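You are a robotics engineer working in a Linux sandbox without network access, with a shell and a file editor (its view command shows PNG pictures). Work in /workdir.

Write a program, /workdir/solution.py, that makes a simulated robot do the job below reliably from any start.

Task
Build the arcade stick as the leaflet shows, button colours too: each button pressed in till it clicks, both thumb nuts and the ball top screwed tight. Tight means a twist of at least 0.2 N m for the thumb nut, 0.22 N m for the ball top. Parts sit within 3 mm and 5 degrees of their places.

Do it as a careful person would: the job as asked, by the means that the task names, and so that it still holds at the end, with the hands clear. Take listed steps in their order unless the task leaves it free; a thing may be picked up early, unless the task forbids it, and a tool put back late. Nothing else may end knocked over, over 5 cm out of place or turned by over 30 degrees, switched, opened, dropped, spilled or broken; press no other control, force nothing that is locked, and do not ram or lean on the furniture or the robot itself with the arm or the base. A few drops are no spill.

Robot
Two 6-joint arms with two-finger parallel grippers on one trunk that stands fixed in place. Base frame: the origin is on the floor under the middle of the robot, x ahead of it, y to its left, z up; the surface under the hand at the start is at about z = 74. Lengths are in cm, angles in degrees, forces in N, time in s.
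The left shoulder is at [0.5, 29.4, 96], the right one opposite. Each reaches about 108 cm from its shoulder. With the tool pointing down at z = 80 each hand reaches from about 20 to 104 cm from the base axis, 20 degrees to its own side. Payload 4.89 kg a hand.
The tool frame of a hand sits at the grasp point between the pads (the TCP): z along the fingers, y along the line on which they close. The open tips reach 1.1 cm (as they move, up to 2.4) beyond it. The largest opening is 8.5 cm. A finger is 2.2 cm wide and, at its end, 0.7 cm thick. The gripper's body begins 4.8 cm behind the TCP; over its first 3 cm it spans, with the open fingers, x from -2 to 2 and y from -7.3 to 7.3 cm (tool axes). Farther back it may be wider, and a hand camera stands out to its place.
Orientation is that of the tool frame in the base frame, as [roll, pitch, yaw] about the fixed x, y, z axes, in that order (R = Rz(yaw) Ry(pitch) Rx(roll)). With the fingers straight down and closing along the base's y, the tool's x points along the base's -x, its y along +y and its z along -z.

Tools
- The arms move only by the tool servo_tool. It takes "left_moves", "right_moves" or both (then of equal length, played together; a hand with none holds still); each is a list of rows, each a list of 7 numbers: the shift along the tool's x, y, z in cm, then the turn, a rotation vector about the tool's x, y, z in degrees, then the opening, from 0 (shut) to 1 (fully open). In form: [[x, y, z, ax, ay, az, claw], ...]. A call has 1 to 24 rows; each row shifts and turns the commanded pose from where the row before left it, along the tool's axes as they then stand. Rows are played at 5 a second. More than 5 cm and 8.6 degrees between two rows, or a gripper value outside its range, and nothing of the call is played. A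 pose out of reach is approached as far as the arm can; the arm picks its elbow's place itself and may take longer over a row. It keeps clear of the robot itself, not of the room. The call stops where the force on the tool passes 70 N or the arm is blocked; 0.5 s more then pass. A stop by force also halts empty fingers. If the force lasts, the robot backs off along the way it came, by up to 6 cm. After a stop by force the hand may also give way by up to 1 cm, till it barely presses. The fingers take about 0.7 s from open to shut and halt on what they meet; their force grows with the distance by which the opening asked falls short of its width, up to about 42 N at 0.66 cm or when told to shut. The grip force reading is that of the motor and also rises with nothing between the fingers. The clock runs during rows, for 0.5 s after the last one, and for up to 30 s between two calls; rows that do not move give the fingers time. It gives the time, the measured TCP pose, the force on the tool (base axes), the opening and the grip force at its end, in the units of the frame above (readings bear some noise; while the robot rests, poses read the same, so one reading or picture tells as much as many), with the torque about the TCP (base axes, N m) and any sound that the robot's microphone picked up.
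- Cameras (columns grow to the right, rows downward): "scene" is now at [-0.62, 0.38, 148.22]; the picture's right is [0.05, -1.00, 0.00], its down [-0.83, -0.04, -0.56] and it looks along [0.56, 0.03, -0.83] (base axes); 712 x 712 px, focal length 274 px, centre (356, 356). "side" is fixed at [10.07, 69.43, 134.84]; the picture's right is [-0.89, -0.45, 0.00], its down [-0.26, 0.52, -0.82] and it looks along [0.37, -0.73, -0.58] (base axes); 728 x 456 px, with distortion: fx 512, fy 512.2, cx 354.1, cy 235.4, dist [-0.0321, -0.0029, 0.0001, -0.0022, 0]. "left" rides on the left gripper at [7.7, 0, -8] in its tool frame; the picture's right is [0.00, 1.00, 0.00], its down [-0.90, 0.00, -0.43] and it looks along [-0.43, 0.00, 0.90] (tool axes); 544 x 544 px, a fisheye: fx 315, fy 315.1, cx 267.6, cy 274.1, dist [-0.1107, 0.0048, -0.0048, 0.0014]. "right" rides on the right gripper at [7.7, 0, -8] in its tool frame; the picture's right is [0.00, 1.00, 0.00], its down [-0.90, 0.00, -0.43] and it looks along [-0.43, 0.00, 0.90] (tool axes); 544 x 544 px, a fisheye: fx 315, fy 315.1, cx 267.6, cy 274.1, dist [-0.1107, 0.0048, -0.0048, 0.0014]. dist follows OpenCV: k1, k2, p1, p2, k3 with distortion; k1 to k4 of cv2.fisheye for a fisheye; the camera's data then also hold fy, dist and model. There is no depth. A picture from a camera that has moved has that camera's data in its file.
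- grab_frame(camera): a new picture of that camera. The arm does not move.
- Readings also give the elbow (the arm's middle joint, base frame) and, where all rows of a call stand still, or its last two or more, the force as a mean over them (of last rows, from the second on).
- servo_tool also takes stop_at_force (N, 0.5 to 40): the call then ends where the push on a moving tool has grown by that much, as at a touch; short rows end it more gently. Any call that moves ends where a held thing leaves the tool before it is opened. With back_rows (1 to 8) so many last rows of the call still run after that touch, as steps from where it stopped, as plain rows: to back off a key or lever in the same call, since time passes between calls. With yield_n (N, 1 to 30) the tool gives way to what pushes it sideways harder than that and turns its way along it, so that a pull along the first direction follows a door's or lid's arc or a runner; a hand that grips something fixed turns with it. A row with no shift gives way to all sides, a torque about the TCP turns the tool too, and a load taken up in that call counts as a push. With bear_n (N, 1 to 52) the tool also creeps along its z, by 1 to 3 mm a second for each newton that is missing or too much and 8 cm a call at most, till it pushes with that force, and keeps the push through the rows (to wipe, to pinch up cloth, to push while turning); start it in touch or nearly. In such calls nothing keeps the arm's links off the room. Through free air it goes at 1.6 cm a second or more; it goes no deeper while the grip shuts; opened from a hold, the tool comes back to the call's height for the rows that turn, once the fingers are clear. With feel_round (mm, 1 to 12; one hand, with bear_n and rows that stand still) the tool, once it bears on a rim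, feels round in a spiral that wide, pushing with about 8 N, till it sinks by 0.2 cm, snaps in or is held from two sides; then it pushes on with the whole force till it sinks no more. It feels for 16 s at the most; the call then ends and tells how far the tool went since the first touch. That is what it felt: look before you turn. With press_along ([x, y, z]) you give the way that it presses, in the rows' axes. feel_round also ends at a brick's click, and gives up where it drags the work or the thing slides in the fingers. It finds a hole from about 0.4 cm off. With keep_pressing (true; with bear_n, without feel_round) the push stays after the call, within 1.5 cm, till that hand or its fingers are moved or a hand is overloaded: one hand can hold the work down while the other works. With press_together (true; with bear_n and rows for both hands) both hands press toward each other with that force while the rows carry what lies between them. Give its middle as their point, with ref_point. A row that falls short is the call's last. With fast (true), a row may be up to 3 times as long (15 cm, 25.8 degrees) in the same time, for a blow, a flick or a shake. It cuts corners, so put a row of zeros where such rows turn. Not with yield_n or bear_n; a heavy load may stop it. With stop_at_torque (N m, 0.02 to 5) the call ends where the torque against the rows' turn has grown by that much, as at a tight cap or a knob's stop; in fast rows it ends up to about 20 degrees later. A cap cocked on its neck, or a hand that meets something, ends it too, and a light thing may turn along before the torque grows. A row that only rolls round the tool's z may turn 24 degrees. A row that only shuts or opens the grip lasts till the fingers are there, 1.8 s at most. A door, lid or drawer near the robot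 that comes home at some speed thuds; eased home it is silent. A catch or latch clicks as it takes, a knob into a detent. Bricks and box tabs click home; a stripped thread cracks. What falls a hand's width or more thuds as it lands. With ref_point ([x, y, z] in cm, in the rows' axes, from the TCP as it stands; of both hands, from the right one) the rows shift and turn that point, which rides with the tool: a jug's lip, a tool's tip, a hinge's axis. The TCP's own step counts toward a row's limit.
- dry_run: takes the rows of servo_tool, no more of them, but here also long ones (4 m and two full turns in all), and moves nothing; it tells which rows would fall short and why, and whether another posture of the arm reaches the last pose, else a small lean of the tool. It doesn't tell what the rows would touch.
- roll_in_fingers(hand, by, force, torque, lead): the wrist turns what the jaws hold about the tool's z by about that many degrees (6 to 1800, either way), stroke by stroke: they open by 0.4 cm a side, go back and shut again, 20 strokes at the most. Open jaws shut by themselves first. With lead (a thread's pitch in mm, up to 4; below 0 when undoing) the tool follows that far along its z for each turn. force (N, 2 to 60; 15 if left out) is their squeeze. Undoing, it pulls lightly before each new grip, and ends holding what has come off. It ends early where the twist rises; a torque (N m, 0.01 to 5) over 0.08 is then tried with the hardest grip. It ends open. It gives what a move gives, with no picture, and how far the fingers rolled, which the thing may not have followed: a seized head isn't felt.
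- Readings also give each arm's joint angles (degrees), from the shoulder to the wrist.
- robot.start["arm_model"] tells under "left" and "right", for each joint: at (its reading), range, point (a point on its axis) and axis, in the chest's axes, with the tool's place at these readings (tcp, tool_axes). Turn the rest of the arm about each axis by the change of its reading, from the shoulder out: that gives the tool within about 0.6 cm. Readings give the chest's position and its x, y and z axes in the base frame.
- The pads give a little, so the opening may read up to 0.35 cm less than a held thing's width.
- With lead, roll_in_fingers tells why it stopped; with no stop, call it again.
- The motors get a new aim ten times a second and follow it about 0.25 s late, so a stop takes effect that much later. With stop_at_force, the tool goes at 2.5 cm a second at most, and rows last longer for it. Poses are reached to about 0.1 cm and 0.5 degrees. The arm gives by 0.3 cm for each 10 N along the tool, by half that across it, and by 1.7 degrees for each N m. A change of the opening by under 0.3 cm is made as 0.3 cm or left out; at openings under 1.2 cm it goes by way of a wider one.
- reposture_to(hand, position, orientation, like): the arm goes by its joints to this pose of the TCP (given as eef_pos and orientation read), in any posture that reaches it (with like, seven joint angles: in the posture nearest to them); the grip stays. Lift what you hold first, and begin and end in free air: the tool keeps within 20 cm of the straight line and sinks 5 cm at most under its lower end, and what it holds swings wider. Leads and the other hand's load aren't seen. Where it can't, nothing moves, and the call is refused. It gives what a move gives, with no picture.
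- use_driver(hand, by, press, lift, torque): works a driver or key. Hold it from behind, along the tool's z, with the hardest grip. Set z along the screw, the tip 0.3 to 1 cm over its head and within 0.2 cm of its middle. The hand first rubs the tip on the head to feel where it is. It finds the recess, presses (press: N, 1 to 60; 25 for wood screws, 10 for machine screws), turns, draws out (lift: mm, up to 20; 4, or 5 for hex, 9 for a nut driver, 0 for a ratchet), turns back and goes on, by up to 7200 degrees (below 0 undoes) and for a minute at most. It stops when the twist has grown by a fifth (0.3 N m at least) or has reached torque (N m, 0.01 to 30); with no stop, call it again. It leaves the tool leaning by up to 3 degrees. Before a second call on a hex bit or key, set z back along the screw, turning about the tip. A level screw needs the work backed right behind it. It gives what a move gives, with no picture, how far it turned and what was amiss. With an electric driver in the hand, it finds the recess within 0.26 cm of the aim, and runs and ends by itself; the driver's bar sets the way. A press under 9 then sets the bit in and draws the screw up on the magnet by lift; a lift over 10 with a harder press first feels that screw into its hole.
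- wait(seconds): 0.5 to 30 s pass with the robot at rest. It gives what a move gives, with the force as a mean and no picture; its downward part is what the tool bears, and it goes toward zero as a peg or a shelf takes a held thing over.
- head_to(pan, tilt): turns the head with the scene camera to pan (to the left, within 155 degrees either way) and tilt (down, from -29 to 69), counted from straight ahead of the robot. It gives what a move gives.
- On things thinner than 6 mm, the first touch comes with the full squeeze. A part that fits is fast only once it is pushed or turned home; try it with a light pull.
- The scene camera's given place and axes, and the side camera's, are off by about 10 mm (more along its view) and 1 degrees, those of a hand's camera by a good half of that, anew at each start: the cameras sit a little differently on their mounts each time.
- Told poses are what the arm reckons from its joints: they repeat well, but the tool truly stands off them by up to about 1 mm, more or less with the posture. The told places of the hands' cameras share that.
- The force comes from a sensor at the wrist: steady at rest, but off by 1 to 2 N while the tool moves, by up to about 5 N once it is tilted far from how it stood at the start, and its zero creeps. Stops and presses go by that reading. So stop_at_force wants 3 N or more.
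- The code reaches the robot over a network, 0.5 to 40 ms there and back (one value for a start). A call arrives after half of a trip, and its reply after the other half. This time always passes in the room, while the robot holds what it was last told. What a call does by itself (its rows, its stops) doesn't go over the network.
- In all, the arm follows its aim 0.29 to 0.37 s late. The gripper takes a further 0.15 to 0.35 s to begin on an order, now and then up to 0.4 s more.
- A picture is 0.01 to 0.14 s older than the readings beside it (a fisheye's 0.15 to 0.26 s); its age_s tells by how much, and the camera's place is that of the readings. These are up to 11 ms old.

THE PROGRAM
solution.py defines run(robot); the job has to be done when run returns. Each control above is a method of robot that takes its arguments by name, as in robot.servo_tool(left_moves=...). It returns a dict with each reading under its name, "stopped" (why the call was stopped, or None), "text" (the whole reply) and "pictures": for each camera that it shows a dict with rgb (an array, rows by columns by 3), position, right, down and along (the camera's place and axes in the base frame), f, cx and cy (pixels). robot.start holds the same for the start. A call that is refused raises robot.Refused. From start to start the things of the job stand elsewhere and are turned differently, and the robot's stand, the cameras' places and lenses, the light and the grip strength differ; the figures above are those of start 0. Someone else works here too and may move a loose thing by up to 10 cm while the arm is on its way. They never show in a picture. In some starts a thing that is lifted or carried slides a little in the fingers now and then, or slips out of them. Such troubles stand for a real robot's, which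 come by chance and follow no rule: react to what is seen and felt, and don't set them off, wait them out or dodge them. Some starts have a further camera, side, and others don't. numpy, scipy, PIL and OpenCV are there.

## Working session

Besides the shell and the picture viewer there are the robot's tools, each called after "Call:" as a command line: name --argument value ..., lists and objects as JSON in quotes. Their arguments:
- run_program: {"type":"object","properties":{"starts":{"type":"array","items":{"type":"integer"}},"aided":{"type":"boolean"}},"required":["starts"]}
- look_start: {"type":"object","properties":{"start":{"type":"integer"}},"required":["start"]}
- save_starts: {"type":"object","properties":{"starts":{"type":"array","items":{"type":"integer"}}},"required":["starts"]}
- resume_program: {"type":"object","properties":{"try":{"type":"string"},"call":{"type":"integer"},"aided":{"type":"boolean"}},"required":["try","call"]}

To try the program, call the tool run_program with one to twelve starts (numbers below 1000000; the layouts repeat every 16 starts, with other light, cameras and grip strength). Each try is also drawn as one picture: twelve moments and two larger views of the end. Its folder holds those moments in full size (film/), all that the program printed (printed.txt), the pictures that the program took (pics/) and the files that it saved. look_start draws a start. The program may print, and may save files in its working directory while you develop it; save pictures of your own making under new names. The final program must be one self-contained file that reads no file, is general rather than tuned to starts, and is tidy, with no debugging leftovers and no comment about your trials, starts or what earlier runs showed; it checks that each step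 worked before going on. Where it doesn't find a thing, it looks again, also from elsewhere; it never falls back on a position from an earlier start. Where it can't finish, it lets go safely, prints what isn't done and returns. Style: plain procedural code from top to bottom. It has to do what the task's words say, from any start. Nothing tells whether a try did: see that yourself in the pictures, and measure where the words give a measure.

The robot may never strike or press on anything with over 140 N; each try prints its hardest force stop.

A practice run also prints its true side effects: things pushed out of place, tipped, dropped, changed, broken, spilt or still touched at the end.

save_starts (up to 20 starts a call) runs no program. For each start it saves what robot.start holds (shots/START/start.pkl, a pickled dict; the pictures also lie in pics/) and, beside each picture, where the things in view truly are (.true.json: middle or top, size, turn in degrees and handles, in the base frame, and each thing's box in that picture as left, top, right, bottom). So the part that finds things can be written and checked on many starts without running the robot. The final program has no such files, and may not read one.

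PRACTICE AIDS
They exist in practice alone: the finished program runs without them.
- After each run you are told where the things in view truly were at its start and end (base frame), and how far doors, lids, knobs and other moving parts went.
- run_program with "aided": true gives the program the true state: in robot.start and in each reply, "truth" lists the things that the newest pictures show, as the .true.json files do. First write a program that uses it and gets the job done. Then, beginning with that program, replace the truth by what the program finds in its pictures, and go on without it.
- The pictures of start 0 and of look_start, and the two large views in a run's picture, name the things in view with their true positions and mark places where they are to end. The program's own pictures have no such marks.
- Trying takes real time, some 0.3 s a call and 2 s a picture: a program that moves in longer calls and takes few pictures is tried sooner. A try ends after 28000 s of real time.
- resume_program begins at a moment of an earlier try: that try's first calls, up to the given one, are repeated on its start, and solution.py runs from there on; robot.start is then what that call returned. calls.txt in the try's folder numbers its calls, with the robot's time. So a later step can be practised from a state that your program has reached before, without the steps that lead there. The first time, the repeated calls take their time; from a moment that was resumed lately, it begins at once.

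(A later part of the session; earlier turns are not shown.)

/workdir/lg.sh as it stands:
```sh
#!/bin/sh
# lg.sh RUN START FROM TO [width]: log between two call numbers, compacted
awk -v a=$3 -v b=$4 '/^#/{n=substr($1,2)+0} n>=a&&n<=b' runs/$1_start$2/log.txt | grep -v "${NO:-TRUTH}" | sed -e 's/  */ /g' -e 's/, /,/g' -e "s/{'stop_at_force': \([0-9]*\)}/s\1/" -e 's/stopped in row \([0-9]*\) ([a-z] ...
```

Call:
run_program --starts '[66,76,68,72,74,77,79,69,75,78,64,71]' --aided true

```text
start 66: the program ran to its end; ended at 1518 s after 629 calls; force stops 0; side effects: none; picture: runs/015_start66/film.png
truly, at the start (base frame, cm): encoder board middle [43.5, 9.0, 75.2], turned -110.0 degrees; lever unit middle [43.3, 21.3, 78.6], turned 75.0 degrees; top panel middle [51.5, 35.5, 76.6], turned 0.0 degrees; shaft sleeve middle [31.9, -12.0, 74.6], turned -86.0 degrees; dust washer middle [44.2, -21.5, 75.7], turned -90.0 degrees; thumb nut middle [32.9, -6.3, 75.0], turned 36.0 degrees; thumb nut middle [37.0, -1.0, 75.3], turned -90.0 degrees; ball top middle [34.4, -20.1, 76.3], turned -110.0 degrees; blue arcade button middle [45.4, -15.0, 76.0], turned 88.0 degrees; blue arcade button middle [41.9, -31.2, 75.7], turned 172.0 degrees; red arcade button middle [60.9, -11.7, 76.0], turned 163.0 degrees; red arcade button middle [34.7, 6.2, 76.0], turned -167.0 degrees; yellow arcade button middle [68.8, -28.0, 75.6], turned -125.0 degrees; yellow arcade button middle [48.6, -6.8, 76.0], turned -95.0 degrees; green arcade button middle [56.6, -18.8, 76.0], turned -15.0 degrees; green arcade button middle [54.0, -12.8, 76.0], turned -117.0 degrees
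truly, at the end (base frame, cm): encoder board middle [55.9, 6.0, 76.4], turned -90.0 degrees; lever unit middle [55.5, 17.5, 79.3], turned 91.0 degrees; top panel middle [56.0, 9.9, 79.5], turned -91.0 degrees; shaft sleeve middle [55.5, 17.5, 80.8], turned -109.0 degrees; dust washer middle [55.4, 17.5, 79.8], turned -101.0 degrees; thumb nut middle [62.2, -0.9, 80.4], turned 34.0 degrees; thumb nut middle [49.7, 20.8, 80.4], turned -154.0 degrees; ball top middle [55.5, 17.5, 84.0], turned 141.0 degrees; blue arcade button middle [56.0, 11.7, 79.1], turned 64.0 degrees; blue arcade button middle [52.1, 11.8, 79.1], turned 164.0 degrees; red arcade button middle [53.5, 8.0, 79.1], turned 142.0 degrees; red arcade button middle [57.4, 7.9, 79.1], turned 143.0 degrees; yellow arcade button middle [53.4, 4.2, 79.1], turned 62.0 degrees; yellow arcade button middle [57.3, 4.1, 79.1], turned -146.0 degrees; green arcade button middle [56.5, 0.3, 79.1], turned -28.0 degrees; green arcade button middle [52.6, 0.4, 79.1], turned -134.0 degrees
[#361] blue button: the fingers did not shut on the button
[#629] The arcade stick is built.
[#629] cpu 86 s, real 2420 s

start 76: the program ran to its end; ended at 160 s after 118 calls; force stops 0; side effects: none; picture: runs/015_start76/film.png
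truly, at the start (base frame, cm): encoder board middle [40.0, 8.5, 75.2], turned -90.0 degrees; lever unit middle [37.0, 18.3, 78.6], turned -69.0 degrees; top panel middle [51.5, 35.5, 76.6], turned 0.0 degrees; shaft sleeve middle [32.8, 9.4, 75.6], turned 115.0 degrees; dust washer middle [44.2, -21.5, 75.7], turned -90.0 degrees; thumb nut middle [33.0, -7.5, 75.0], turned 164.0 degrees; thumb nut middle [38.8, 1.5, 75.3], turned 175.0 degrees; ball top middle [34.8, -13.1, 76.3], turned -109.0 degrees; blue arcade button middle [56.6, -15.0, 76.0], turned -90.0 degrees; blue arcade button middle [31.2, -20.0, 75.6], turned -96.0 degrees; red arcade button middle [64.3, -6.0, 76.0], turned 156.0 degrees; red arcade button middle [50.4, -15.0, 76.0], turned -90.0 degrees; yellow arcade button middle [72.3, -21.1, 75.4], turned -122.0 degrees; yellow arcade button middle [49.8, -6.6, 76.0], turned -99.0 degrees; green arcade button middle [56.6, -21.5, 76.0], turned -90.0 degrees; green arcade button middle [65.7, -13.0, 76.0], turned 60.0 degrees
truly, at the end (base frame, cm): encoder board middle [45.1, 8.1, 75.2], turned -84.0 degrees; lever unit middle [55.5, 17.5, 79.3], turned -91.0 degrees; top panel middle [51.5, 35.5, 76.6], turned 0.0 degrees; shaft sleeve middle [32.8, 9.4, 75.6], turned 115.0 degrees; dust washer middle [44.2, -21.5, 75.7], turned -90.0 degrees; thumb nut middle [32.9, -7.5, 75.0], turned 163.0 degrees; thumb nut middle [38.8, 1.5, 75.3], turned 175.0 degrees; ball top middle [34.8, -13.1, 76.3], turned -109.0 degrees; blue arcade button middle [56.6, -15.0, 76.0], turned -90.0 degrees; blue arcade button middle [31.2, -20.0, 75.6], turned -96.0 degrees; red arcade button middle [64.3, -6.0, 76.0], turned 156.0 degrees; red arcade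 button middle [50.4, -15.0, 76.0], turned -90.0 degrees; yellow arcade button middle [72.3, -21.1, 75.4], turned -122.0 degrees; yellow arcade button middle [49.8, -6.6, 76.0], turned -99.0 degrees; green arcade button middle [56.6, -21.5, 76.0], turned -90.0 degrees; green arcade button middle [65.7, -13.0, 76.0], turned 59.0 degrees
[#61] encoder board: a finger met something beside the encoder board
[#77] encoder board: a finger met something beside the encoder board
[#90] encoder board: a finger met something beside the encoder board
[#103] encoder board: a finger met something beside the encoder board
[#116] encoder board: a finger met something beside the encoder board
[#118] Not done: encoder board, top panel, clear the way, find the small parts, thumb nut, thumb nut, white button, black button, white button, blue button, red button, yellow button, green button, blue button, red button, yellow button, green button, shaft sleeve, dust washer, ball top, clear the way
[#118] cpu 11 s, real 281 s

start 68: the program ran to its end; ended at 1411 s after 557 calls; force stops 0; side effects: none; picture: runs/015_start68/film.png
truly, at the start (base frame, cm): encoder board middle [40.0, 3.5, 75.2], turned -90.0 degrees; lever unit middle [43.5, 11.8, 78.6], turned -9.0 degrees; top panel middle [51.5, 30.5, 76.6], turned 0.0 degrees; shaft sleeve middle [35.7, -0.8, 76.2], turned -177.0 degrees; dust washer middle [44.2, -26.5, 75.7], turned -90.0 degrees; thumb nut middle [45.1, -0.3, 75.3], turned -160.0 degrees; thumb nut middle [32.9, -5.5, 75.0], turned -67.0 degrees; ball top middle [34.0, -21.3, 76.3], turned -63.0 degrees; blue arcade button middle [56.6, -20.0, 76.0], turned -90.0 degrees; blue arcade button middle [50.4, -26.5, 76.0], turned -90.0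 degrees; red arcade button middle [64.8, -12.0, 76.0], turned 148.0 degrees; red arcade button middle [50.4, -20.0, 76.0], turned -90.0 degrees; yellow arcade button middle [63.7, -32.2, 76.0], turned -14.0 degrees; yellow arcade button middle [50.4, -13.5, 76.0], turned -90.0 degrees; green arcade button middle [56.6, -26.5, 76.0], turned -90.0 degrees; green arcade button middle [34.7, -15.4, 76.0], turned 162.0 degrees
truly, at the end (base frame, cm): encoder board middle [55.9, 1.1, 76.4], turned -90.0 degrees; lever unit middle [55.3, 12.7, 79.3], turned 1.0 degrees; top panel middle [55.8, 5.2, 79.5], turned -90.0 degrees; shaft sleeve middle [55.3, 12.7, 80.8], turned 144.0 degrees; dust washer middle [55.3, 12.7, 79.8], turned -90.0 degrees; thumb nut middle [49.5, 15.9, 80.4], turned 171.0 degrees; thumb nut middle [62.1, -5.6, 80.4], turned -42.0 degrees; ball top middle [55.3, 12.7, 84.0], turned 14.0 degrees; blue arcade button middle [55.8, 7.0, 79.1], turned -99.0 degrees; blue arcade button middle [51.9, 7.0, 79.1], turned -13.0 degrees; red arcade button middle [57.2, 3.2, 79.1], turned 171.0 degrees; red arcade button middle [53.3, 3.2, 79.1], turned -99.0 degrees; yellow arcade button middle [53.3, -0.6, 79.1], turned -62.0 degrees; yellow arcade button middle [57.2, -0.6, 79.1], turned -88.0 degrees; green arcade button middle [52.5, -4.4, 79.1], turned -90.0 degrees; green arcade button middle [56.4, -4.4, 79.1], turned 147.0 degrees
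[#274] blue button: the fingers did not shut on the button
[#557] The arcade stick is built.
[#557] cpu 70 s, real 2253 s

start 72: the program ran to its end; ended at 1454 s after 647 calls; force stops 0; side effects: none; picture: runs/015_start72/film.png
truly, at the start (base frame, cm): encoder board middle [30.3, 7.1, 75.2], turned 96.0 degrees; lever unit middle [25.6, 22.2, 78.6], turned -33.0 degrees; top panel middle [41.5, 35.5, 76.6], turned 0.0 degrees; shaft sleeve middle [58.2, -0.1, 74.6], turned -100.0 degrees; dust washer middle [34.2, -21.5, 75.7], turned -90.0 degrees; thumb nut middle [40.5, -5.6, 75.3], turned -41.0 degrees; thumb nut middle [29.0, -0.3, 75.3], turned -161.0 degrees; ball top middle [24.7, -12.3, 76.3], turned 135.0 degrees; blue arcade button middle [46.6, -15.0, 76.0], turned -90.0 degrees; blue arcade button middle [23.7, -21.8, 76.0], turned 103.0 degrees; red arcade button middle [40.8, -11.3, 76.0], turned 101.0 degrees; red arcade button middle [40.8, -16.4, 76.0], turned -176.0 degrees; yellow arcade button middle [55.4, -21.6, 76.0], turned 145.0 degrees; yellow arcade button middle [22.5, 7.2, 75.8], turned 95.0 degrees; green arcade button middle [46.6, -21.5, 76.0], turned -90.0 degrees; green arcade button middle [57.5, -15.4, 75.8], turned 165.0 degrees
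truly, at the end (base frame, cm): encoder board middle [46.0, 6.0, 76.4], turned -90.0 degrees; lever unit middle [45.5, 17.5, 79.3], turned 1.0 degrees; top panel middle [46.0, 10.0, 79.5], turned -90.0 degrees; shaft sleeve middle [45.5, 17.5, 80.8], turned 10.0 degrees; dust washer middle [45.5, 17.5, 79.8], turned -102.0 degrees; thumb nut middle [39.7, 20.8, 80.4], turned -165.0 degrees; thumb nut middle [52.3, -0.8, 80.4], turned 149.0 degrees; ball top middle [45.5, 17.5, 84.0], turned -120.0 degrees; blue arcade button middle [46.0, 11.9, 79.1], turned -111.0 degrees; blue arcade button middle [42.1, 11.9, 79.1], turned 122.0 degrees; red arcade button middle [47.3, 8.0, 79.1], turned 56.0 degrees; red arcade button middle [43.4, 8.1, 79.1], turned 165.0 degrees; yellow arcade button middle [43.4, 4.3, 79.1], turned 125.0 degrees; yellow arcade button middle [47.3, 4.2, 79.1], turned 105.0 degrees; green arcade button middle [46.5, 0.4, 79.1], turned -102.0 degrees; green arcade button middle [42.6, 0.5, 79.1], turned 4.0 degrees
[#647] The arcade stick is built.
[#647] cpu 82 s, real 2291 s

start 74: the program ran to its end; ended at 1485 s after 655 calls; force stops 0; side effects: none; picture: runs/015_start74/film.png
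truly, at the start (base frame, cm): encoder board middle [30.0, 8.5, 75.2], turned -90.0 degrees; lever unit middle [26.1, 17.5, 78.6], turned -31.0 degrees; top panel middle [41.5, 35.5, 76.6], turned 0.0 degrees; shaft sleeve middle [25.8, 8.2, 76.2], turned -32.0 degrees; dust washer middle [34.2, -21.5, 75.7], turned -90.0 degrees; thumb nut middle [22.6, -4.7, 74.9], turned -149.0 degrees; thumb nut middle [27.8, -4.2, 75.3], turned -123.0 degrees; ball top middle [28.0, -15.0, 76.6], turned -90.0 degrees; blue arcade button middle [46.6, -15.0, 76.0], turned -90.0 degrees; blue arcade button middle [46.9, -29.6, 76.0], turned 13.0 degrees; red arcade button middle [51.7, -9.2, 76.0], turned -47.0 degrees; red arcade button middle [40.4, -15.0, 76.0], turned -90.0 degrees; yellow arcade button middle [62.2, -20.1, 75.4], turned -180.0 degrees; yellow arcade button middle [40.4, -8.5, 76.0], turned -90.0 degrees; green arcade button middle [46.6, -21.5, 76.0], turned -90.0 degrees; green arcade button middle [52.8, -15.0, 76.0], turned -90.0 degrees
truly, at the end (base frame, cm): encoder board middle [45.9, 6.1, 76.4], turned -90.0 degrees; lever unit middle [45.5, 17.5, 79.3], turned 1.0 degrees; top panel middle [46.0, 10.0, 79.5], turned -91.0 degrees; shaft sleeve middle [45.5, 17.6, 80.8], turned -79.0 degrees; dust washer middle [45.4, 17.5, 79.8], turned -115.0 degrees; thumb nut middle [52.2, -0.8, 80.4], turned -103.0 degrees; thumb nut middle [39.7, 20.8, 80.4], turned 160.0 degrees; ball top middle [45.5, 17.5, 84.0], turned -4.0 degrees; blue arcade button middle [46.0, 11.8, 79.1], turned -118.0 degrees; blue arcade button middle [42.1, 11.8, 79.1], turned -16.0 degrees; red arcade button middle [43.4, 8.0, 79.1], turned -64.0 degrees; red arcade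 button middle [47.3, 8.0, 79.1], turned -136.0 degrees; yellow arcade button middle [43.4, 4.2, 79.1], turned 137.0 degrees; yellow arcade button middle [47.3, 4.2, 79.1], turned -136.0 degrees; green arcade button middle [42.6, 0.4, 79.1], turned -113.0 degrees; green arcade button middle [46.5, 0.4, 79.1], turned -83.0 degrees
[#180] thumb nut: the fingers did not shut on the thumb nut
[#437] green button: the fingers did not shut on the button
[#655] The arcade stick is built.
[#655] cpu 89 s, real 2356 s

start 77: the program ran to its end; ended at 1344 s after 617 calls; force stops 0; side effects: none; picture: runs/015_start77/film.png
truly, at the start (base frame, cm): encoder board middle [30.0, 8.5, 75.2], turned -90.0 degrees; lever unit middle [32.9, 17.5, 78.6], turned -173.0 degrees; top panel middle [41.5, 35.5, 76.6], turned 0.0 degrees; shaft sleeve middle [42.5, -4.4, 76.2], turned -175.0 degrees; dust washer middle [34.2, -21.5, 75.7], turned -90.0 degrees; thumb nut middle [35.0, 1.1, 75.3], turned -110.0 degrees; thumb nut middle [39.3, -9.6, 75.3], turned -80.0 degrees; ball top middle [23.7, 6.9, 76.3], turned -14.0 degrees; blue arcade button middle [49.5, -15.4, 76.0], turned -60.0 degrees; blue arcade button middle [26.1, -24.8, 76.0], turned -131.0 degrees; red arcade button middle [52.8, -8.5, 76.0], turned -90.0 degrees; red arcade button middle [25.0, -8.1, 76.0], turned -8.0 degrees; yellow arcade button middle [52.4, -29.4, 76.0], turned 147.0 degrees; yellow arcade button middle [34.4, -5.1, 76.0], turned 176.0 degrees; green arcade button middle [46.6, -21.5, 76.0], turned -90.0 degrees; green arcade button middle [57.7, -16.6, 75.7], turned 1.0 degrees
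truly, at the end (base frame, cm): encoder board middle [46.0, 6.1, 76.4], turned -90.0 degrees; lever unit middle [45.5, 17.5, 79.3], turned -179.0 degrees; top panel middle [46.0, 10.0, 79.5], turned -90.0 degrees; shaft sleeve middle [45.5, 17.5, 80.8], turned 119.0 degrees; dust washer middle [45.6, 17.6, 79.8], turned -100.0 degrees; thumb nut middle [52.3, -0.8, 80.4], turned -134.0 degrees; thumb nut middle [39.7, 20.8, 80.4], turned -135.0 degrees; ball top middle [45.5, 17.5, 84.0], turned 32.0 degrees; blue arcade button middle [46.0, 11.8, 79.1], turned -81.0 degrees; blue arcade button middle [42.1, 11.9, 79.1], turned -124.0 degrees; red arcade button middle [43.5, 8.1, 79.1], turned -137.0 degrees; red arcade button middle [47.4, 8.0, 79.1], turned -45.0 degrees; yellow arcade button middle [43.5, 4.3, 79.1], turned 99.0 degrees; yellow arcade button middle [47.4, 4.2, 79.1], turned 135.0 degrees; green arcade button middle [42.7, 0.5, 79.1], turned -99.0 degrees; green arcade button middle [46.6, 0.4, 79.1], turned -150.0 degrees
[#431] blue button: the button slipped out of the fingers
[#617] The arcade stick is built.
[#617] cpu 75 s, real 2112 s

start 79: the program ran to its end; ended at 1366 s after 538 calls; force stops 0; side effects: none; picture: runs/015_start79/film.png
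truly, at the start (base frame, cm): encoder board middle [35.5, 5.7, 75.2], turned 109.0 degrees; lever unit middle [35.0, 20.8, 78.6], turned -35.0 degrees; top panel middle [51.5, 35.5, 76.6], turned 0.0 degrees; shaft sleeve middle [45.8, -11.0, 76.2], turned 8.0 degrees; dust washer middle [44.2, -21.5, 75.7], turned -90.0 degrees; thumb nut middle [39.3, -16.8, 75.3], turned 131.0 degrees; thumb nut middle [45.4, 6.8, 75.3], turned -178.0 degrees; ball top middle [44.8, -6.7, 76.3], turned -101.0 degrees; blue arcade button middle [56.6, -15.0, 76.0], turned -90.0 degrees; blue arcade button middle [37.0, -24.7, 76.0], turned 152.0 degrees; red arcade button middle [64.8, -6.7, 76.0], turned 38.0 degrees; red arcade button middle [50.4, -15.0, 76.0], turned -90.0 degrees; yellow arcade button middle [64.1, -28.7, 76.0], turned -98.0 degrees; yellow arcade button middle [50.4, -8.5, 76.0], turned -90.0 degrees; green arcade button middle [56.6, -21.5, 76.0], turned -90.0 degrees; green arcade button middle [62.8, -15.0, 76.0], turned -90.0 degrees
truly, at the end (base frame, cm): encoder board middle [56.0, 5.9, 76.4], turned -90.0 degrees; lever unit middle [55.5, 17.5, 79.3], turned 1.0 degrees; top panel middle [56.0, 9.9, 79.5], turned -90.0 degrees; shaft sleeve middle [55.5, 17.5, 80.8], turned 60.0 degrees; dust washer middle [55.5, 17.5, 79.8], turned -102.0 degrees; thumb nut middle [62.3, -0.8, 80.4], turned 133.0 degrees; thumb nut middle [49.7, 20.8, 80.4], turned 152.0 degrees; ball top middle [55.5, 17.5, 84.0], turned -23.0 degrees; blue arcade button middle [52.1, 11.7, 79.1], turned -98.0 degrees; blue arcade button middle [56.0, 11.7, 79.1], turned 141.0 degrees; red arcade button middle [57.4, 8.0, 79.1], turned 65.0 degrees; red arcade button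 middle [53.5, 7.9, 79.1], turned -111.0 degrees; yellow arcade button middle [53.5, 4.1, 79.1], turned -147.0 degrees; yellow arcade button middle [57.4, 4.2, 79.1], turned -160.0 degrees; green arcade button middle [52.7, 0.3, 79.1], turned -98.0 degrees; green arcade button middle [56.6, 0.4, 79.1], turned -102.0 degrees
[#538] The arcade stick is built.
[#538] cpu 63 s, real 2154 s

start 69: the program ran to its end; ended at 233 s after 147 calls; force stops 0; side effects: none; picture: runs/015_start69/film.png
truly, at the start (base frame, cm): encoder board middle [48.0, 7.0, 75.2], turned -93.0 degrees; lever unit middle [50.0, 19.5, 78.6], turned -90.0 degrees; top panel middle [61.5, 35.5, 76.6], turned 0.0 degrees; shaft sleeve middle [54.7, 10.4, 76.2], turned 63.0 degrees; dust washer middle [54.2, -21.5, 75.7], turned -90.0 degrees; thumb nut middle [49.1, -1.0, 75.3], turned 57.0 degrees; thumb nut middle [42.6, 4.5, 74.8], turned -88.0 degrees; ball top middle [44.7, -14.8, 76.3], turned 122.0 degrees; blue arcade button middle [66.6, -15.0, 76.0], turned -90.0 degrees; blue arcade button middle [47.7, -25.5, 76.0], turned 140.0 degrees; red arcade button middle [70.1, -5.9, 76.0], turned -178.0 degrees; red arcade button middle [52.1, -14.6, 76.0], turned 103.0 degrees; yellow arcade button middle [82.2, -22.5, 75.4], turned 136.0 degrees; yellow arcade button middle [60.4, -8.5, 76.0], turned -90.0 degrees; green arcade button middle [66.6, -21.5, 76.0], turned -90.0 degrees; green arcade button middle [76.1, -12.0, 76.0], turned 103.0 degrees
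truly, at the end (base frame, cm): encoder board middle [65.9, 6.1, 76.4], turned -90.0 degrees; lever unit middle [65.2, 17.6, 79.3], turned -89.0 degrees; top panel middle [65.9, 10.1, 79.5], turned -90.0 degrees; shaft sleeve middle [54.7, 10.4, 76.2], turned 63.0 degrees; dust washer middle [54.2, -21.5, 75.7], turned -90.0 degrees; thumb nut middle [49.1, -1.0, 75.3], turned 57.0 degrees; thumb nut middle [42.6, 4.5, 74.8], turned -88.0 degrees; ball top middle [44.7, -14.8, 76.3], turned 122.0 degrees; blue arcade button middle [66.6, -15.0, 76.0], turned -90.0 degrees; blue arcade button middle [47.7, -25.5, 76.0], turned 140.0 degrees; red arcade button middle [70.1, -5.9, 76.0], turned -178.0 degrees; red arcade button middle [52.1, -14.6, 76.0], turned 103.0 degrees; yellow arcade button middle [82.2, -22.5, 75.4], turned 136.0 degrees; yellow arcade button middle [60.4, -8.5, 76.0], turned -90.0 degrees; green arcade button middle [66.6, -21.5, 76.0], turned -90.0 degrees; green arcade button middle [76.1, -12.0, 76.0], turned 103.0 degrees
[#107] find the small parts: the hand did not get to its place
[#117] find the small parts: the hand did not get to its place
[#127] find the small parts: the hand did not get to its place
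[#137] find the small parts: the hand did not get to its place
[#147] find the small parts: the hand did not get to its place
[#147] Not done: find the small parts, thumb nut, thumb nut, white button, black button, white button, blue button, red button, yellow button, green button, blue button, red button, yellow button, green button, shaft sleeve, dust washer, ball top, clear the way
[#147] cpu 10 s, real 383 s

start 75: the program ran to its end; ended at 1338 s after 548 calls; force stops 0; side effects: none; picture: runs/015_start75/film.png
truly, at the start (base frame, cm): encoder board middle [40.0, 8.5, 75.2], turned -90.0 degrees; lever unit middle [38.8, 20.2, 78.6], turned 20.0 degrees; top panel middle [51.5, 35.5, 76.6], turned 0.0 degrees; shaft sleeve middle [33.8, -14.1, 76.2], turned 132.0 degrees; dust washer middle [44.2, -21.5, 75.7], turned -90.0 degrees; thumb nut middle [37.6, -12.7, 75.3], turned 175.0 degrees; thumb nut middle [34.2, 10.1, 75.3], turned 127.0 degrees; ball top middle [43.5, -14.0, 76.3], turned 80.0 degrees; blue arcade button middle [56.6, -15.0, 76.0], turned -90.0 degrees; blue arcade button middle [37.6, -28.2, 76.0], turned 172.0 degrees; red arcade button middle [64.3, -6.8, 76.0], turned 131.0 degrees; red arcade button middle [49.3, -14.1, 76.0], turned 138.0 degrees; yellow arcade button middle [67.6, -23.3, 75.7], turned -154.0 degrees; yellow arcade button middle [43.6, -1.9, 76.0], turned -111.0 degrees; green arcade button middle [56.6, -21.5, 76.0], turned -90.0 degrees; green arcade button middle [62.8, -15.0, 76.0], turned -90.0 degrees
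truly, at the end (base frame, cm): encoder board middle [55.9, 6.0, 76.4], turned -90.0 degrees; lever unit middle [55.5, 17.5, 79.3], turned 1.0 degrees; top panel middle [56.0, 10.0, 79.5], turned -90.0 degrees; shaft sleeve middle [55.5, 17.5, 80.8], turned 106.0 degrees; dust washer middle [55.6, 17.5, 79.8], turned -101.0 degrees; thumb nut middle [62.2, -0.8, 80.4], turned 81.0 degrees; thumb nut middle [49.7, 20.8, 80.4], turned 44.0 degrees; ball top middle [55.5, 17.5, 84.0], turned 175.0 degrees; blue arcade button middle [56.0, 11.8, 79.3], turned -104.0 degrees; blue arcade button middle [52.1, 11.8, 79.1], turned 153.0 degrees; red arcade button middle [53.4, 8.0, 79.1], turned 161.0 degrees; red arcade button middle [57.3, 8.0, 79.1], turned 117.0 degrees; yellow arcade button middle [53.4, 4.2, 79.1], turned -154.0 degrees; yellow arcade button middle [57.3, 4.2, 79.1], turned -146.0 degrees; green arcade button middle [56.5, 0.4, 79.1], turned -99.0 degrees; green arcade button middle [52.6, 0.4, 79.1], turned -99.0 degrees
[#548] The arcade stick is built.
[#548] cpu 67 s, real 2246 s

start 78: the program ran to its end; ended at 1326 s after 550 calls; force stops 0; side effects: none; picture: runs/015_start78/film.png
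truly, at the start (base frame, cm): encoder board middle [35.0, 8.5, 75.2], turned -90.0 degrees; lever unit middle [35.0, 19.5, 78.6], turned -90.0 degrees; top panel middle [46.5, 35.5, 76.6], turned 0.0 degrees; shaft sleeve middle [30.2, -14.8, 76.2], turned 129.0 degrees; dust washer middle [39.2, -21.5, 75.7], turned -90.0 degrees; thumb nut middle [39.5, 8.7, 75.3], turned -7.0 degrees; thumb nut middle [28.0, 7.8, 75.1], turned 56.0 degrees; ball top middle [29.5, -1.5, 76.3], turned 68.0 degrees; blue arcade button middle [51.6, -15.0, 76.0], turned -90.0 degrees; blue arcade button middle [30.2, -24.5, 76.0], turned 125.0 degrees; red arcade button middle [57.6, -6.0, 76.0], turned 2.0 degrees; red arcade button middle [57.5, -14.1, 76.0], turned 12.0 degrees; yellow arcade button middle [56.2, -29.3, 76.0], turned -26.0 degrees; yellow arcade button middle [39.4, -2.7, 76.0], turned -34.0 degrees; green arcade button middle [51.6, -21.5, 76.0], turned -90.0 degrees; green arcade button middle [38.2, -8.7, 76.0], turned 85.0 degrees
truly, at the end (base frame, cm): encoder board middle [50.9, 6.0, 76.4], turned -90.0 degrees; lever unit middle [50.5, 17.5, 79.3], turned -89.0 degrees; top panel middle [51.0, 10.0, 79.5], turned -90.0 degrees; shaft sleeve middle [50.5, 17.6, 80.8], turned 129.0 degrees; dust washer middle [50.4, 17.5, 79.8], turned -101.0 degrees; thumb nut middle [44.7, 20.8, 80.4], turned -37.0 degrees; thumb nut middle [57.3, -0.8, 80.4], turned 56.0 degrees; ball top middle [50.5, 17.5, 84.0], turned 142.0 degrees; blue arcade button middle [47.1, 11.8, 79.1], turned -110.0 degrees; blue arcade button middle [51.0, 11.8, 79.1], turned 98.0 degrees; red arcade button middle [52.4, 8.0, 79.1], turned -81.0 degrees; red arcade button middle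 [48.5, 8.0, 79.1], turned -9.0 degrees; yellow arcade button middle [48.5, 4.2, 79.1], turned -80.0 degrees; yellow arcade button middle [52.4, 4.2, 79.1], turned -63.0 degrees; green arcade button middle [51.5, 0.4, 79.1], turned -99.0 degrees; green arcade button middle [47.6, 0.4, 79.1], turned 55.0 degrees
[#59] encoder board: a finger met something beside the encoder board
[#550] The arcade stick is built.
[#550] cpu 69 s, real 2114 s

start 64: the program ran to its end; ended at 856 s after 345 calls; force stops 0; side effects: none; picture: runs/015_start64/film.png
truly, at the start (base frame, cm): encoder board middle [40.0, 3.5, 75.2], turned -90.0 degrees; lever unit middle [34.6, 13.3, 78.6], turned -5.0 degrees; top panel middle [51.5, 30.5, 76.6], turned 0.0 degrees; shaft sleeve middle [44.1, -3.2, 76.2], turned 37.0 degrees; dust washer middle [44.2, -26.5, 75.7], turned -90.0 degrees; thumb nut middle [43.8, -20.5, 75.3], turned -55.0 degrees; thumb nut middle [36.4, -7.7, 75.3], turned -123.0 degrees; ball top middle [35.3, -17.8, 76.3], turned -64.0 degrees; blue arcade button middle [56.6, -20.0, 76.0], turned -90.0 degrees; blue arcade button middle [47.3, -31.7, 76.0], turned 79.0 degrees; red arcade button middle [62.8, -13.5, 76.0], turned -90.0 degrees; red arcade button middle [50.4, -20.0, 76.0], turned -90.0 degrees; yellow arcade button middle [72.2, -23.4, 75.4], turned -12.0 degrees; yellow arcade button middle [48.1, -12.9, 76.0], turned -173.0 degrees; green arcade button middle [56.6, -26.5, 76.0], turned -90.0 degrees; green arcade button middle [62.8, -20.0, 76.0], turned -90.0 degrees
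truly, at the end (base frame, cm): encoder board middle [55.9, 1.0, 76.4], turned -90.0 degrees; lever unit middle [55.5, 12.5, 79.3], turned -1.0 degrees; top panel middle [55.9, 5.0, 79.5], turned -91.0 degrees; shaft sleeve middle [44.1, -3.2, 76.2], turned 37.0 degrees; dust washer middle [44.2, -26.5, 75.7], turned -90.0 degrees; thumb nut middle [49.7, 15.8, 80.4], turned -129.0 degrees; thumb nut middle [62.2, -5.8, 80.4], turned 178.0 degrees; ball top middle [35.3, -17.8, 76.3], turned -64.0 degrees; blue arcade button middle [56.6, -19.9, 76.0], turned -90.0 degrees; blue arcade button middle [56.1, 6.8, 80.3], turned 165.0 degrees; red arcade button middle [62.8, -13.5, 76.0], turned -90.0 degrees; red arcade button middle [50.4, -20.0, 76.0], turned -90.0 degrees; yellow arcade button middle [72.2, -23.4, 75.4], turned -12.0 degrees; yellow arcade button middle [48.1, -12.9, 76.0], turned -173.0 degrees; green arcade button middle [56.6, -26.5, 76.0], turned -90.0 degrees; green arcade button middle [62.8, -20.0, 76.0], turned -90.0 degrees
[#270] blue button: the button is not in its hole
[#289] blue button: the hand did not get to its place
[#306] blue button: the hand did not get to its place
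[#323] blue button: the hand did not get to its place
[#340] blue button: the hand did not get to its place
[#345] Not done: blue button, red button, yellow button, green button, blue button, red button, yellow button, green button, shaft sleeve, dust washer, ball top, clear the way
[#345] cpu 44 s, real 1553 s

start 71: the program ran to its end; ended at 1330 s after 538 calls; force stops 0; side effects: none; picture: runs/015_start71/film.png
truly, at the start (base frame, cm): encoder board middle [32.1, 9.7, 75.2], turned 56.0 degrees; lever unit middle [31.0, 21.5, 78.6], turned 99.0 degrees; top panel middle [41.5, 35.5, 76.6], turned 0.0 degrees; shaft sleeve middle [23.8, -10.4, 76.2], turned -66.0 degrees; dust washer middle [34.2, -21.5, 75.7], turned -90.0 degrees; thumb nut middle [33.4, -3.6, 75.3], turned 71.0 degrees; thumb nut middle [25.5, -4.5, 75.3], turned 42.0 degrees; ball top middle [28.0, -15.0, 76.6], turned -90.0 degrees; blue arcade button middle [46.6, -15.0, 76.0], turned -90.0 degrees; blue arcade button middle [25.4, -20.7, 76.0], turned -118.0 degrees; red arcade button middle [53.8, -5.6, 76.0], turned 5.0 degrees; red arcade button middle [40.4, -15.0, 76.0], turned -90.0 degrees; yellow arcade button middle [61.5, -21.5, 75.4], turned 149.0 degrees; yellow arcade button middle [40.9, -6.5, 76.0], turned -154.0 degrees; green arcade button middle [46.6, -21.5, 76.0], turned -90.0 degrees; green arcade button middle [52.8, -15.0, 76.0], turned -90.0 degrees
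truly, at the end (base frame, cm): encoder board middle [45.9, 6.0, 76.4], turned -90.0 degrees; lever unit middle [45.5, 17.5, 79.3], turned 91.0 degrees; top panel middle [46.0, 10.0, 79.5], turned -91.0 degrees; shaft sleeve middle [45.5, 17.5, 80.8], turned -105.0 degrees; dust washer middle [45.5, 17.5, 79.8], turned -107.0 degrees; thumb nut middle [39.7, 20.8, 80.4], turned 7.0 degrees; thumb nut middle [52.2, -0.8, 80.4], turned -29.0 degrees; ball top middle [45.5, 17.5, 84.0], turned -28.0 degrees; blue arcade button middle [42.1, 11.8, 79.1], turned -112.0 degrees; blue arcade button middle [46.0, 11.8, 79.1], turned -148.0 degrees; red arcade button middle [47.4, 8.0, 79.1], turned -82.0 degrees; red arcade button middle [43.5, 8.0, 79.1], turned -113.0 degrees; yellow arcade button middle [43.4, 4.2, 79.1], turned 139.0 degrees; yellow arcade button middle [47.3, 4.2, 79.1], turned 125.0 degrees; green arcade button middle [42.6, 0.4, 79.1], turned -99.0 degrees; green arcade button middle [46.5, 0.4, 79.1], turned -111.0 degrees
[#219] black button: the fingers did not shut on the small button
[#538] The arcade stick is built.
[#538] cpu 70 s, real 2177 s
```

```bash
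cd /workdir; NO=XX ./lg.sh 015 76 52 104 200 | grep -v "pic\|move<travel<look\|move<travel<find\|release<recover"; echo; NO=XX ./lg.sh 015 78 52 62 200 | grep -v "pic\|move<travel<look"
```

```text
 = find_flat <find_in_view encoder board [39.93,8.34,74.78] rv[-0.6,-0.7,-90.8] sup 0.91 n163
 = fit_flat <mount_in_case encoder board [40.07,8.36,74.79] rv[0.5,-0.5,-90.5] sup 0.93 n300 d[0.14,0.02,0.02]
 = choose_grip <mount_in_case [40.07,8.36,77.1] rv[127.8,126.7,0.0] gap 5.0 room 1.07 cost 0.0
#60 89 L move<travel<grasp [40.09,8.3,85.59] y89 Tz 0.02 g 5.0 0.1 
#61 93 L feel_down<grasp<mount_in_case s5 [40.09,8.31,77.7] y89 Tz 0.02 g 5.0 0.0 TOUCH17
 TRUTH encoder board [45.1,8.1,75.2] y-84 t0
!!!! encoder board: a finger met something beside the encoder board
 TRUTH thumb nut [32.9,-7.5,75.0] y163 t40
#63 STEP mount_in_case ['encoder board']
 = find_flat <find_in_view encoder board [45.17,7.94,74.76] rv[-0.4,0.1,-84.6] sup 0.98 n176
 = find_flat <find_in_view encoder board [45.16,7.96,74.82] rv[0.0,-0.6,-84.5] sup 0.92 n165
 = fit_flat <mount_in_case encoder board [45.16,8.01,74.79] rv[-0.0,-0.7,-84.5] sup 0.91 n329 d[0.0,0.05,-0.03]
 = choose_grip <mount_in_case [45.16,8.01,77.1] rv[121.0,133.2,0.0] gap 5.0 room -0.51 cost 0.0
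#76 108 L move<travel<grasp [45.19,8.04,85.61] y95 g 5.0 0.1 
#77 110 L feel_down<grasp<mount_in_case s5 [45.19,7.98,81.41] y95 g 5.0 0.0 TOUCH11
 TRUTH thumb nut [32.9,-7.5,75.0] y163 t39
!!!! encoder board: a finger met something beside the encoder board
#79 STEP mount_in_case ['encoder board']
 = find_flat <find_in_view encoder board [45.14,7.96,74.81] rv[0.2,-0.6,-84.6] sup 0.91 n164
 = fit_flat <mount_in_case encoder board [45.18,7.99,74.75] rv[0.3,-0.4,-84.6] sup 0.93 n321 d[0.04,0.03,-0.06]
 = choose_grip <mount_in_case [45.18,7.99,77.06] rv[121.2,133.1,0.0] gap 5.0 room -0.51 cost 0.0
#89 123 L move<travel<grasp [45.2,7.94,85.52] y95 g 5.0 0.1 
#90 126 L feel_down<grasp<mount_in_case s5 [45.25,7.99,81.39] y95 Tz 0.02 g 5.0 0.0 TOUCH11
!!!! encoder board: a finger met something beside the encoder board
#92 STEP mount_in_case ['encoder board']
 = find_flat <find_in_view encoder board [45.15,7.99,74.82] rv[0.1,-0.5,-84.6] sup 0.92 n165
 = fit_flat <mount_in_case encoder board [45.16,7.97,74.78] rv[1.0,-0.4,-84.5] sup 0.86 n318 d[0.01,-0.03,-0.04]
 = choose_grip <mount_in_case [45.16,7.97,77.08] rv[121.0,133.3,0.0] gap 5.0 room -0.52 cost 0.0
#102 138 L move<travel<grasp [45.15,7.97,85.58] y95 Tz 0.03 g 5.0 0.1 
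#103 141 L feel_down<grasp<mount_in_case s5 [45.23,7.95,81.4] y95 g 5.0 0.1 TOUCH11
!!!! encoder board: a finger met something beside the encoder board

 = fit_flat <mount_in_case encoder board [34.96,8.65,74.81] rv[0.2,-0.2,-89.7] sup 0.93 n336 d[-0.02,0.05,0.04]
 = choose_grip <mount_in_case [34.96,8.65,77.12] rv[127.0,127.6,0.0] gap 5.0 room -0.55 cost 0.0
#58 70 L move<travel<grasp [34.99,8.6,85.61] y90 g 5.0 0.0 
#59 74 L feel_down<grasp<mount_in_case s5 [34.98,8.63,77.47] y90 Tz 0.02 g 5.0 0.1 TOUCH17
!!!! encoder board: a finger met something beside the encoder board
#60 75 L set_gap<release<recover [34.98,8.63,77.47] y90 Tz 0.02 g 5.68 0.0 
 TRUTH thumb nut [39.8,8.7,75.3] y-9 t0
#61 77 L move<release<recover [34.97,8.67,86.53] y90 g 5.72 0.1 
#61 STEP mount_in_case ['encoder board']
```

```bash
cd /workdir && ./lg.sh 015 69 97 110 330 | grep -v "pic"; echo; NO=XX ./lg.sh 015 64 254 292 270 | grep -v "move<travel<look"
```

```text
#97 152 L move<release<mount_panel [66.48,7.97,86.44] y-172 g 6.84 0.2 
#98 156 L move<travel<park [57.34,55.99,104.45] y-179 Tz 0.02 g 8.52 0.0 
#98 STEP take_over []
#99 160 R move<travel<take_over [65.72,10.0,93.63] y-179 g 8.52 0.2 
#100 163 R move<calibrate<take_over [65.73,10.01,89.15] y125 g 8.52 0.2 
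 = find_flat <calibrate top panel [66.32,10.45,79.99] rv[1.0,0.3,-89.6] sup 0.96 n387
#102 166 R move<calibrate<take_over [65.73,9.98,89.14] y-164 Tz 0.02 g 8.52 0.1 
 = find_flat <calibrate top panel [65.73,10.57,79.99] rv[0.2,0.9,-89.5] sup 0.99 n392
#104 169 R move<calibrate<take_over [65.73,9.98,89.15] y-94 g 8.52 0.1 
 = find_flat <calibrate top panel [65.42,10.05,79.98] rv[-0.7,0.4,-89.6] sup 1.00 n387
#106 171 R move<calibrate<take_over [66.83,12.6,89.02] [179.0,-21.8,-110.6] g 8.52 0.0 right hand out of reach,approached as far as the arm can: row 6 (row 6: joint 3 at its end (1 is at the shoulder); short by 0.4 cm and 5.0 degrees)
#107 172 R move<calibrate<take_over [66.75,12.59,89.0] [178.9,-21.9,-110.5] g 8.52 0.0 right hand out of reach,approached as far as the arm can: row 1 (row 1: joint 3 at its end (1 is at the shoulder); short by 0.5 cm and 3.0 degrees)
!!!! find the small parts: the hand did not get to its place
#107 STEP take_over []
#108 173 R move<travel<take_over [66.63,12.45,90.01] [179.0,-21.8,-110.5] g 8.52 0.0 right hand out of reach,approached as far as the arm can: row 1 (row 1: joint 3 at its end (1 is at the shoulder); short by 2.8 cm and 0.0 degrees)
#109 176 R move<travel<take_over [65.65,9.99,93.66] y-179 g 8.52 0.2 
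#110 178 R move<calibrate<take_over [65.71,10.03,89.06] y125 g 8.52 0.1 

#255 pic 54 look_closely<find_round<fetch_round
 = recognise <find_round want blue near [ 47.5 -31.5]: blue button [47.33,-31.67,75.93] rv[-0.0,-0.0,0.0] sup 0.68 n139 tilt 0 1.2s
 = choose_grip <fetch_round [47.33,-31.67,78.43] rv[127.3,127.3,0.0] gap 4.8 room 0.58 cost 0.0 1.0s
#258 704 R move<travel<grasp [47.43,-31.65,85.61] y89 g 4.8 0.0 
#259 708 R feel_down<grasp<fetch_round s5 [47.44,-31.67,78.48] y89 g 4.8 0.1 
#260 710 R set_gap<grasp<fetch_round [47.42,-31.67,78.49] y89 Tz 0.02 g 3.36 44.7 
 TRUTH blue [47.4,-31.7,76.0] y80 t1
#261 715 R move<travel<carry [55.81,6.73,85.38] y179 g 3.36 44.9 
 TRUTH blue [55.5,6.7,83.0] y169 t25
#262 pic 55 line_up<mount_button
 = fit_flat <see_panel top panel [55.9,5.0,79.7] rv[0.0,-0.0,-90.2] sup 0.95 n276 d[0.02,0.04,0.01]
 = fit_held <line_up [55.6,6.73,82.9] rv[-0.2,4.8,0.0] sup 0.39 n37 d[-0.23,-0.0,0.01]
#263 717 R move<line_up<mount_button [55.92,6.82,84.53] y179 g 3.36 44.3 
 TRUTH blue [55.6,6.8,82.1] y169 t25
#264 719 R feel_down<insert<mount_button s3 [55.95,6.79,83.13] y179 g 3.36 45.3 TOUCH8
 TRUTH blue [55.7,6.8,80.7] y169 t25
 = insert <mount_button 80.63 goal 80.55 enough 80.70
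#265 720 R set_gap<mount_button [55.94,6.79,83.14] y179 g 4.2 0.0 
 TRUTH blue [56.1,6.8,80.3] y168 t37
#266 722 R move<mount_button [55.91,6.78,85.16] y179 g 4.2 0.1 
#267 723 R move<touch_height<mount_button [55.91,6.78,85.16] y179 g 0.0 36.1 
#268 724 R set_gap<touch_height<mount_button [55.91,6.78,85.16] y179 g 0.0 36.7 
#269 725 R move<touch_height<mount_button [55.9,6.87,84.53] y179 g 0.0 36.1 
#270 726 R feel_down<touch_height<mount_button s3 [55.89,6.87,84.52] y179 g 0.0 35.2 TOUCH2
 = touch_height <mount_button 82.10 off 1.60
!!!! blue button: the button is not in its hole
#271 728 R set_gap<release<recover [55.9,6.87,84.55] y179 g 0.68 0.0 
#272 729 R move<release<recover [55.92,6.86,88.53] y179 g 0.68 0.0 
#272 STEP mount_button ['blue',(-1.8,0.0)]
#275 pic 56 look_closely<find_round<fetch_round
#277 pic 57 look_closely<find_round<fetch_round
 = recognise <find_round want blue near [56.1 6.7]: None 1.0s
#280 pic 58 look_closely<find_round<fetch_round
#282 pic 59 look_closely<find_round<fetch_round
 = recognise <find_round want blue near [ 56.6 -19.9]: blue button [56.57,-19.97,76.01] rv[-0.0,-0.0,0.0] sup 0.70 n143 tilt 0 1.3s
 = choose_grip <fetch_round [56.57,-19.97,78.43] rv[15.7,-179.3,-0.0] gap 4.8 room 1.13 cost 0.0
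#285 743 R move<travel<grasp [56.58,-19.97,85.54] y-170 g 4.84 0.1 
#286 747 R feel_down<grasp<fetch_round s5 [56.62,-19.96,78.54] y-170 g 4.84 0.0 
#287 748 R set_gap<grasp<fetch_round [56.62,-19.96,78.55] y-170 g 3.36 45.2 
#288 753 R move<travel<carry [55.97,6.86,86.06] y179 F [-2.0,-1.1,14.0] g 3.36 44.7 
 TRUTH blue [55.9,6.8,83.5] y-100 t0; blue [56.1,6.8,80.3] y167 t37
#289 754 R move<travel<carry [56.0,6.87,86.05] y179 F [-2.1,-1.4,27.7] g 3.36 44.8 
 TRUTH blue [56.0,6.9,83.5] y-100 t0
!!!! blue button: the hand did not get to its place
#290 758 R move<travel<carry [56.54,-20.1,78.59] y-169 Tz 0.02 g 3.36 44.8 
 TRUTH blue [56.5,-20.1,76.1] y-90 t0
#291 759 R move<travel<carry [56.53,-19.99,79.87] y-170 g 3.36 45.4 
 TRUTH blue [56.5,-20.0,77.4] y-90 t0
#292 762 R feel_down<put_down<recover s3 [56.52,-19.98,78.56] y-170 g 3.36 44.5 TOUCH9
 TRUTH blue [56.5,-20.0,76.0] y-90 t0
```

```bash
cd /workdir && grep -n "STEP mount_button" runs/015_start75/log.txt | head -6; grep -n "blue \[5[56]\.[0-9], 11\.[0-9], \(79\|80\)" runs/015_start75/log.txt | cut -c1-200; for s in 66 68 72 74 77 79 75 78 71; do echo -n "$s: "; grep -A1 "touch_height <mount_button" runs/015_start$s/log.txt | grep -v "^--" | awk '/= touch_h/{printf "%s",$6} /press</{printf "%s ", ($0~/snap/)?"s":"-"}'; echo; done
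```

```text
255:#177 STEP mount_button ['white', (-3.0, 5.7)]
296:#214 STEP mount_button ['black', (0.5, 5.7)]
324:#238 STEP mount_button ['white', (4.0, 5.7)]
350:#260 STEP mount_button ['blue', (-1.8, 0.0)]
383:#282 STEP mount_button ['red', (2.0, 1.4)]
419:#305 STEP mount_button ['yellow', (5.8, 1.4)]
369:      TRUTH blue [56.0, 11.8, 80.5] y-100 t1
372:      TRUTH blue [56.0, 11.8, 79.3] y-100 t0
378:      TRUTH blue [56.0, 11.8, 79.2] y-100 t0
381:      TRUTH blue [56.0, 11.8, 79.1] y-100 t0
407:      TRUTH blue [55.9, 11.8, 79.3] y-99 t3; red [57.4, 7.9, 79.4] y117 t3
409:      TRUTH blue [56.0, 11.8, 79.3] y-104 t0; red [57.4, 8.0, 79.3] y117 t0
66: 0.16s 0.15s 0.15s 0.13s 0.14s 0.15s 0.14s 0.14s 0.14- 0.16s 0.15s 
68: 0.17s 0.17s 0.16s 0.16s 0.17s 0.13s 0.13s 0.18s 0.17s 0.14s 0.13s 
72: 0.14s 0.13s 0.17s 0.09s 0.12s 0.11s 0.14s 0.12s 0.10s 0.13s 0.13s 
74: 0.15s 0.17s 0.16s 0.15s 0.16s 0.14s 0.11s 0.12s 0.15s 0.16s 0.12s 
77: 0.18s 0.17s 0.16s 0.15s 0.14s 0.17s 0.18s 0.15s 0.14s 0.14s 0.15s 
79: 0.12s 0.15s 0.16s 0.08s 0.11s 0.13s 0.13s 0.09s 0.08s 0.11s 0.12s 
75: 0.18s 0.17s 0.18s 0.17s 0.15s 0.13s 0.13s 0.17s 0.15s 0.14s 0.14s 
78: 0.21s 0.15s 0.17s 0.17s 0.17s 0.14s 0.16s 0.14s 0.13s 0.12s 0.12s 
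71: 0.18s 0.18s 0.15s 0.15s 0.12s 0.13s 0.13s 0.12s 0.15s 0.11s 0.14s 
```

```bash
cd /workdir && NO=XX ./lg.sh 015 75 290 305 240 | grep -v "move<travel<look"; grep -n "press<" runs/015_start66/log.txt | grep -v snap | grep button | cut -c1-250; grep -n "heard" runs/015_start*/log.txt | grep -v "snap$" | cut -c1-260
```

```text
#290 744 R move<travel<grasp [49.23,-14.04,85.52] y-159 Tz -0.02 g 4.84 0.2 
#291 747 R feel_down<grasp<fetch_round s5 [49.29,-14.03,78.51] y-159 Tz -0.02 g 4.84 0.0 
#292 748 R set_gap<grasp<fetch_round [49.28,-14.03,78.51] y-159 Tz -0.02 g 3.35 29.9 
 TRUTH red [49.3,-14.0,76.0] y138 t0
#293 752 R move<travel<carry [57.41,7.99,85.36] y179 g 3.35 30.2 
 TRUTH red [57.4,8.0,82.9] y117 t0
#294 pic 59 line_up<mount_button
 = fit_flat <see_panel top panel [55.98,10.02,79.66] rv[-0.0,0.0,-90.6] sup 0.98 n268 d[-0.0,0.01,-0.01]
 = fit_held <line_up [57.43,8.05,82.84] rv[-0.6,-0.5,-0.0] sup 0.59 n55 d[0.01,0.07,0.03]
#295 754 R move<line_up<mount_button [57.32,7.88,84.49] y179 Tz -0.02 g 3.35 30.0 
 TRUTH red [57.3,7.9,82.0] y117 t0
#296 756 R feel_down<insert<mount_button s3 [57.32,7.93,83.28] y179 Tz -0.02 g 3.35 30.3 TOUCH8
 TRUTH red [57.3,7.9,80.8] y117 t0
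#297 762 R press<insert<mount_button {'bear_n': 8,'press_along': [0.0011170982324297542,0.001116768332282957,0.9999987524592372],'feel_round': 3} [57.39,7.92,82.02] y179 Tz 0.02 g 3.35 29.7 the right tool went since the first touch: [0.03,0
 TRUTH red [57.4,7.9,79.5] y117 t1
 = insert <mount_button 79.50 goal 80.51 enough 80.66
#298 764 R set_gap<mount_button [57.44,7.88,82.06] y179 F [0.3,-2.4,2.1] g 4.25 0.1 
 TRUTH blue [55.9,11.8,79.3] y-99 t3; red [57.4,7.9,79.4] y117 t3
#299 765 R move<mount_button [57.47,8.02,85.12] y179 Tz -0.04 g 4.25 0.0 
 TRUTH blue [56.0,11.8,79.3] y-104 t0; red [57.4,8.0,79.3] y117 t0
#300 766 R move<touch_height<mount_button [57.33,8.01,85.12] y179 Tz -0.04 g 0.0 24.1 
#301 767 R set_gap<touch_height<mount_button [57.34,8.0,85.11] y179 Tz -0.04 g 0.0 24.3 
#302 768 R move<touch_height<mount_button [57.33,7.98,84.46] y179 Tz -0.02 g 0.0 24.7 
#303 770 R feel_down<touch_height<mount_button s3 [57.33,7.98,83.03] y179 Tz -0.02 g 0.0 24.5 TOUCH9
 TRUTH red [57.4,8.0,79.2] y117 t0
 = touch_height <mount_button 80.61 off 0.15
#304 771 R press<mount_button {'bear_n': 14,'press_along': [0.0004077440174517917,0.005987877715264326,0.9999819893704501]} [57.31,7.99,82.92] y179 F [-3.8,-2.1,13.2] Tz -0.02 g 0.0 20.8 heard: snap
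 TRUTH red [57.3,8.0,79.1] y117 t0
#305 773 R move<mount_button [57.35,8.0,85.34] y179 Tz -0.05 g 0.0 24.0 
#305 STEP mount_button ['yellow',(5.8,1.4)]
291:#206 646/1342 R press<insert<mount_button {'bear_n': 8, 'press_along': [0.0007000412903847597, 0.003350142090816907, 0.9999941432279308], 'feel_round': 3} [61.77, 12.93, 82.12] [-179.7, -0.1, -179.3] F [-1.2, -2.3, 2.3] Tz 0.02 g 2.76 37.9 the ri
580:#417 976/1798 R press<mount_button {'bear_n': 14, 'press_along': [0.001519292573737825, -1.2654595375289523e-07, 0.9999988458743635]} [53.56, 7.88, 83.06] [179.8, 0.1, 179.7] F [-1.7, -0.5, 12.6] Tz 0.02 g 0.0 28.4 
runs/015_start75/log.txt:403:#297 762/1491 R press<insert<mount_button {'bear_n': 8, 'press_along': [0.0011170982324297542, 0.001116768332282957, 0.9999987524592372], 'feel_round': 3} [57.39, 7.92, 82.02] [-179.5, 0.0, 179.7] F [-0.6, -0.1, 1.8] Tz 0.02 g 3.35
```

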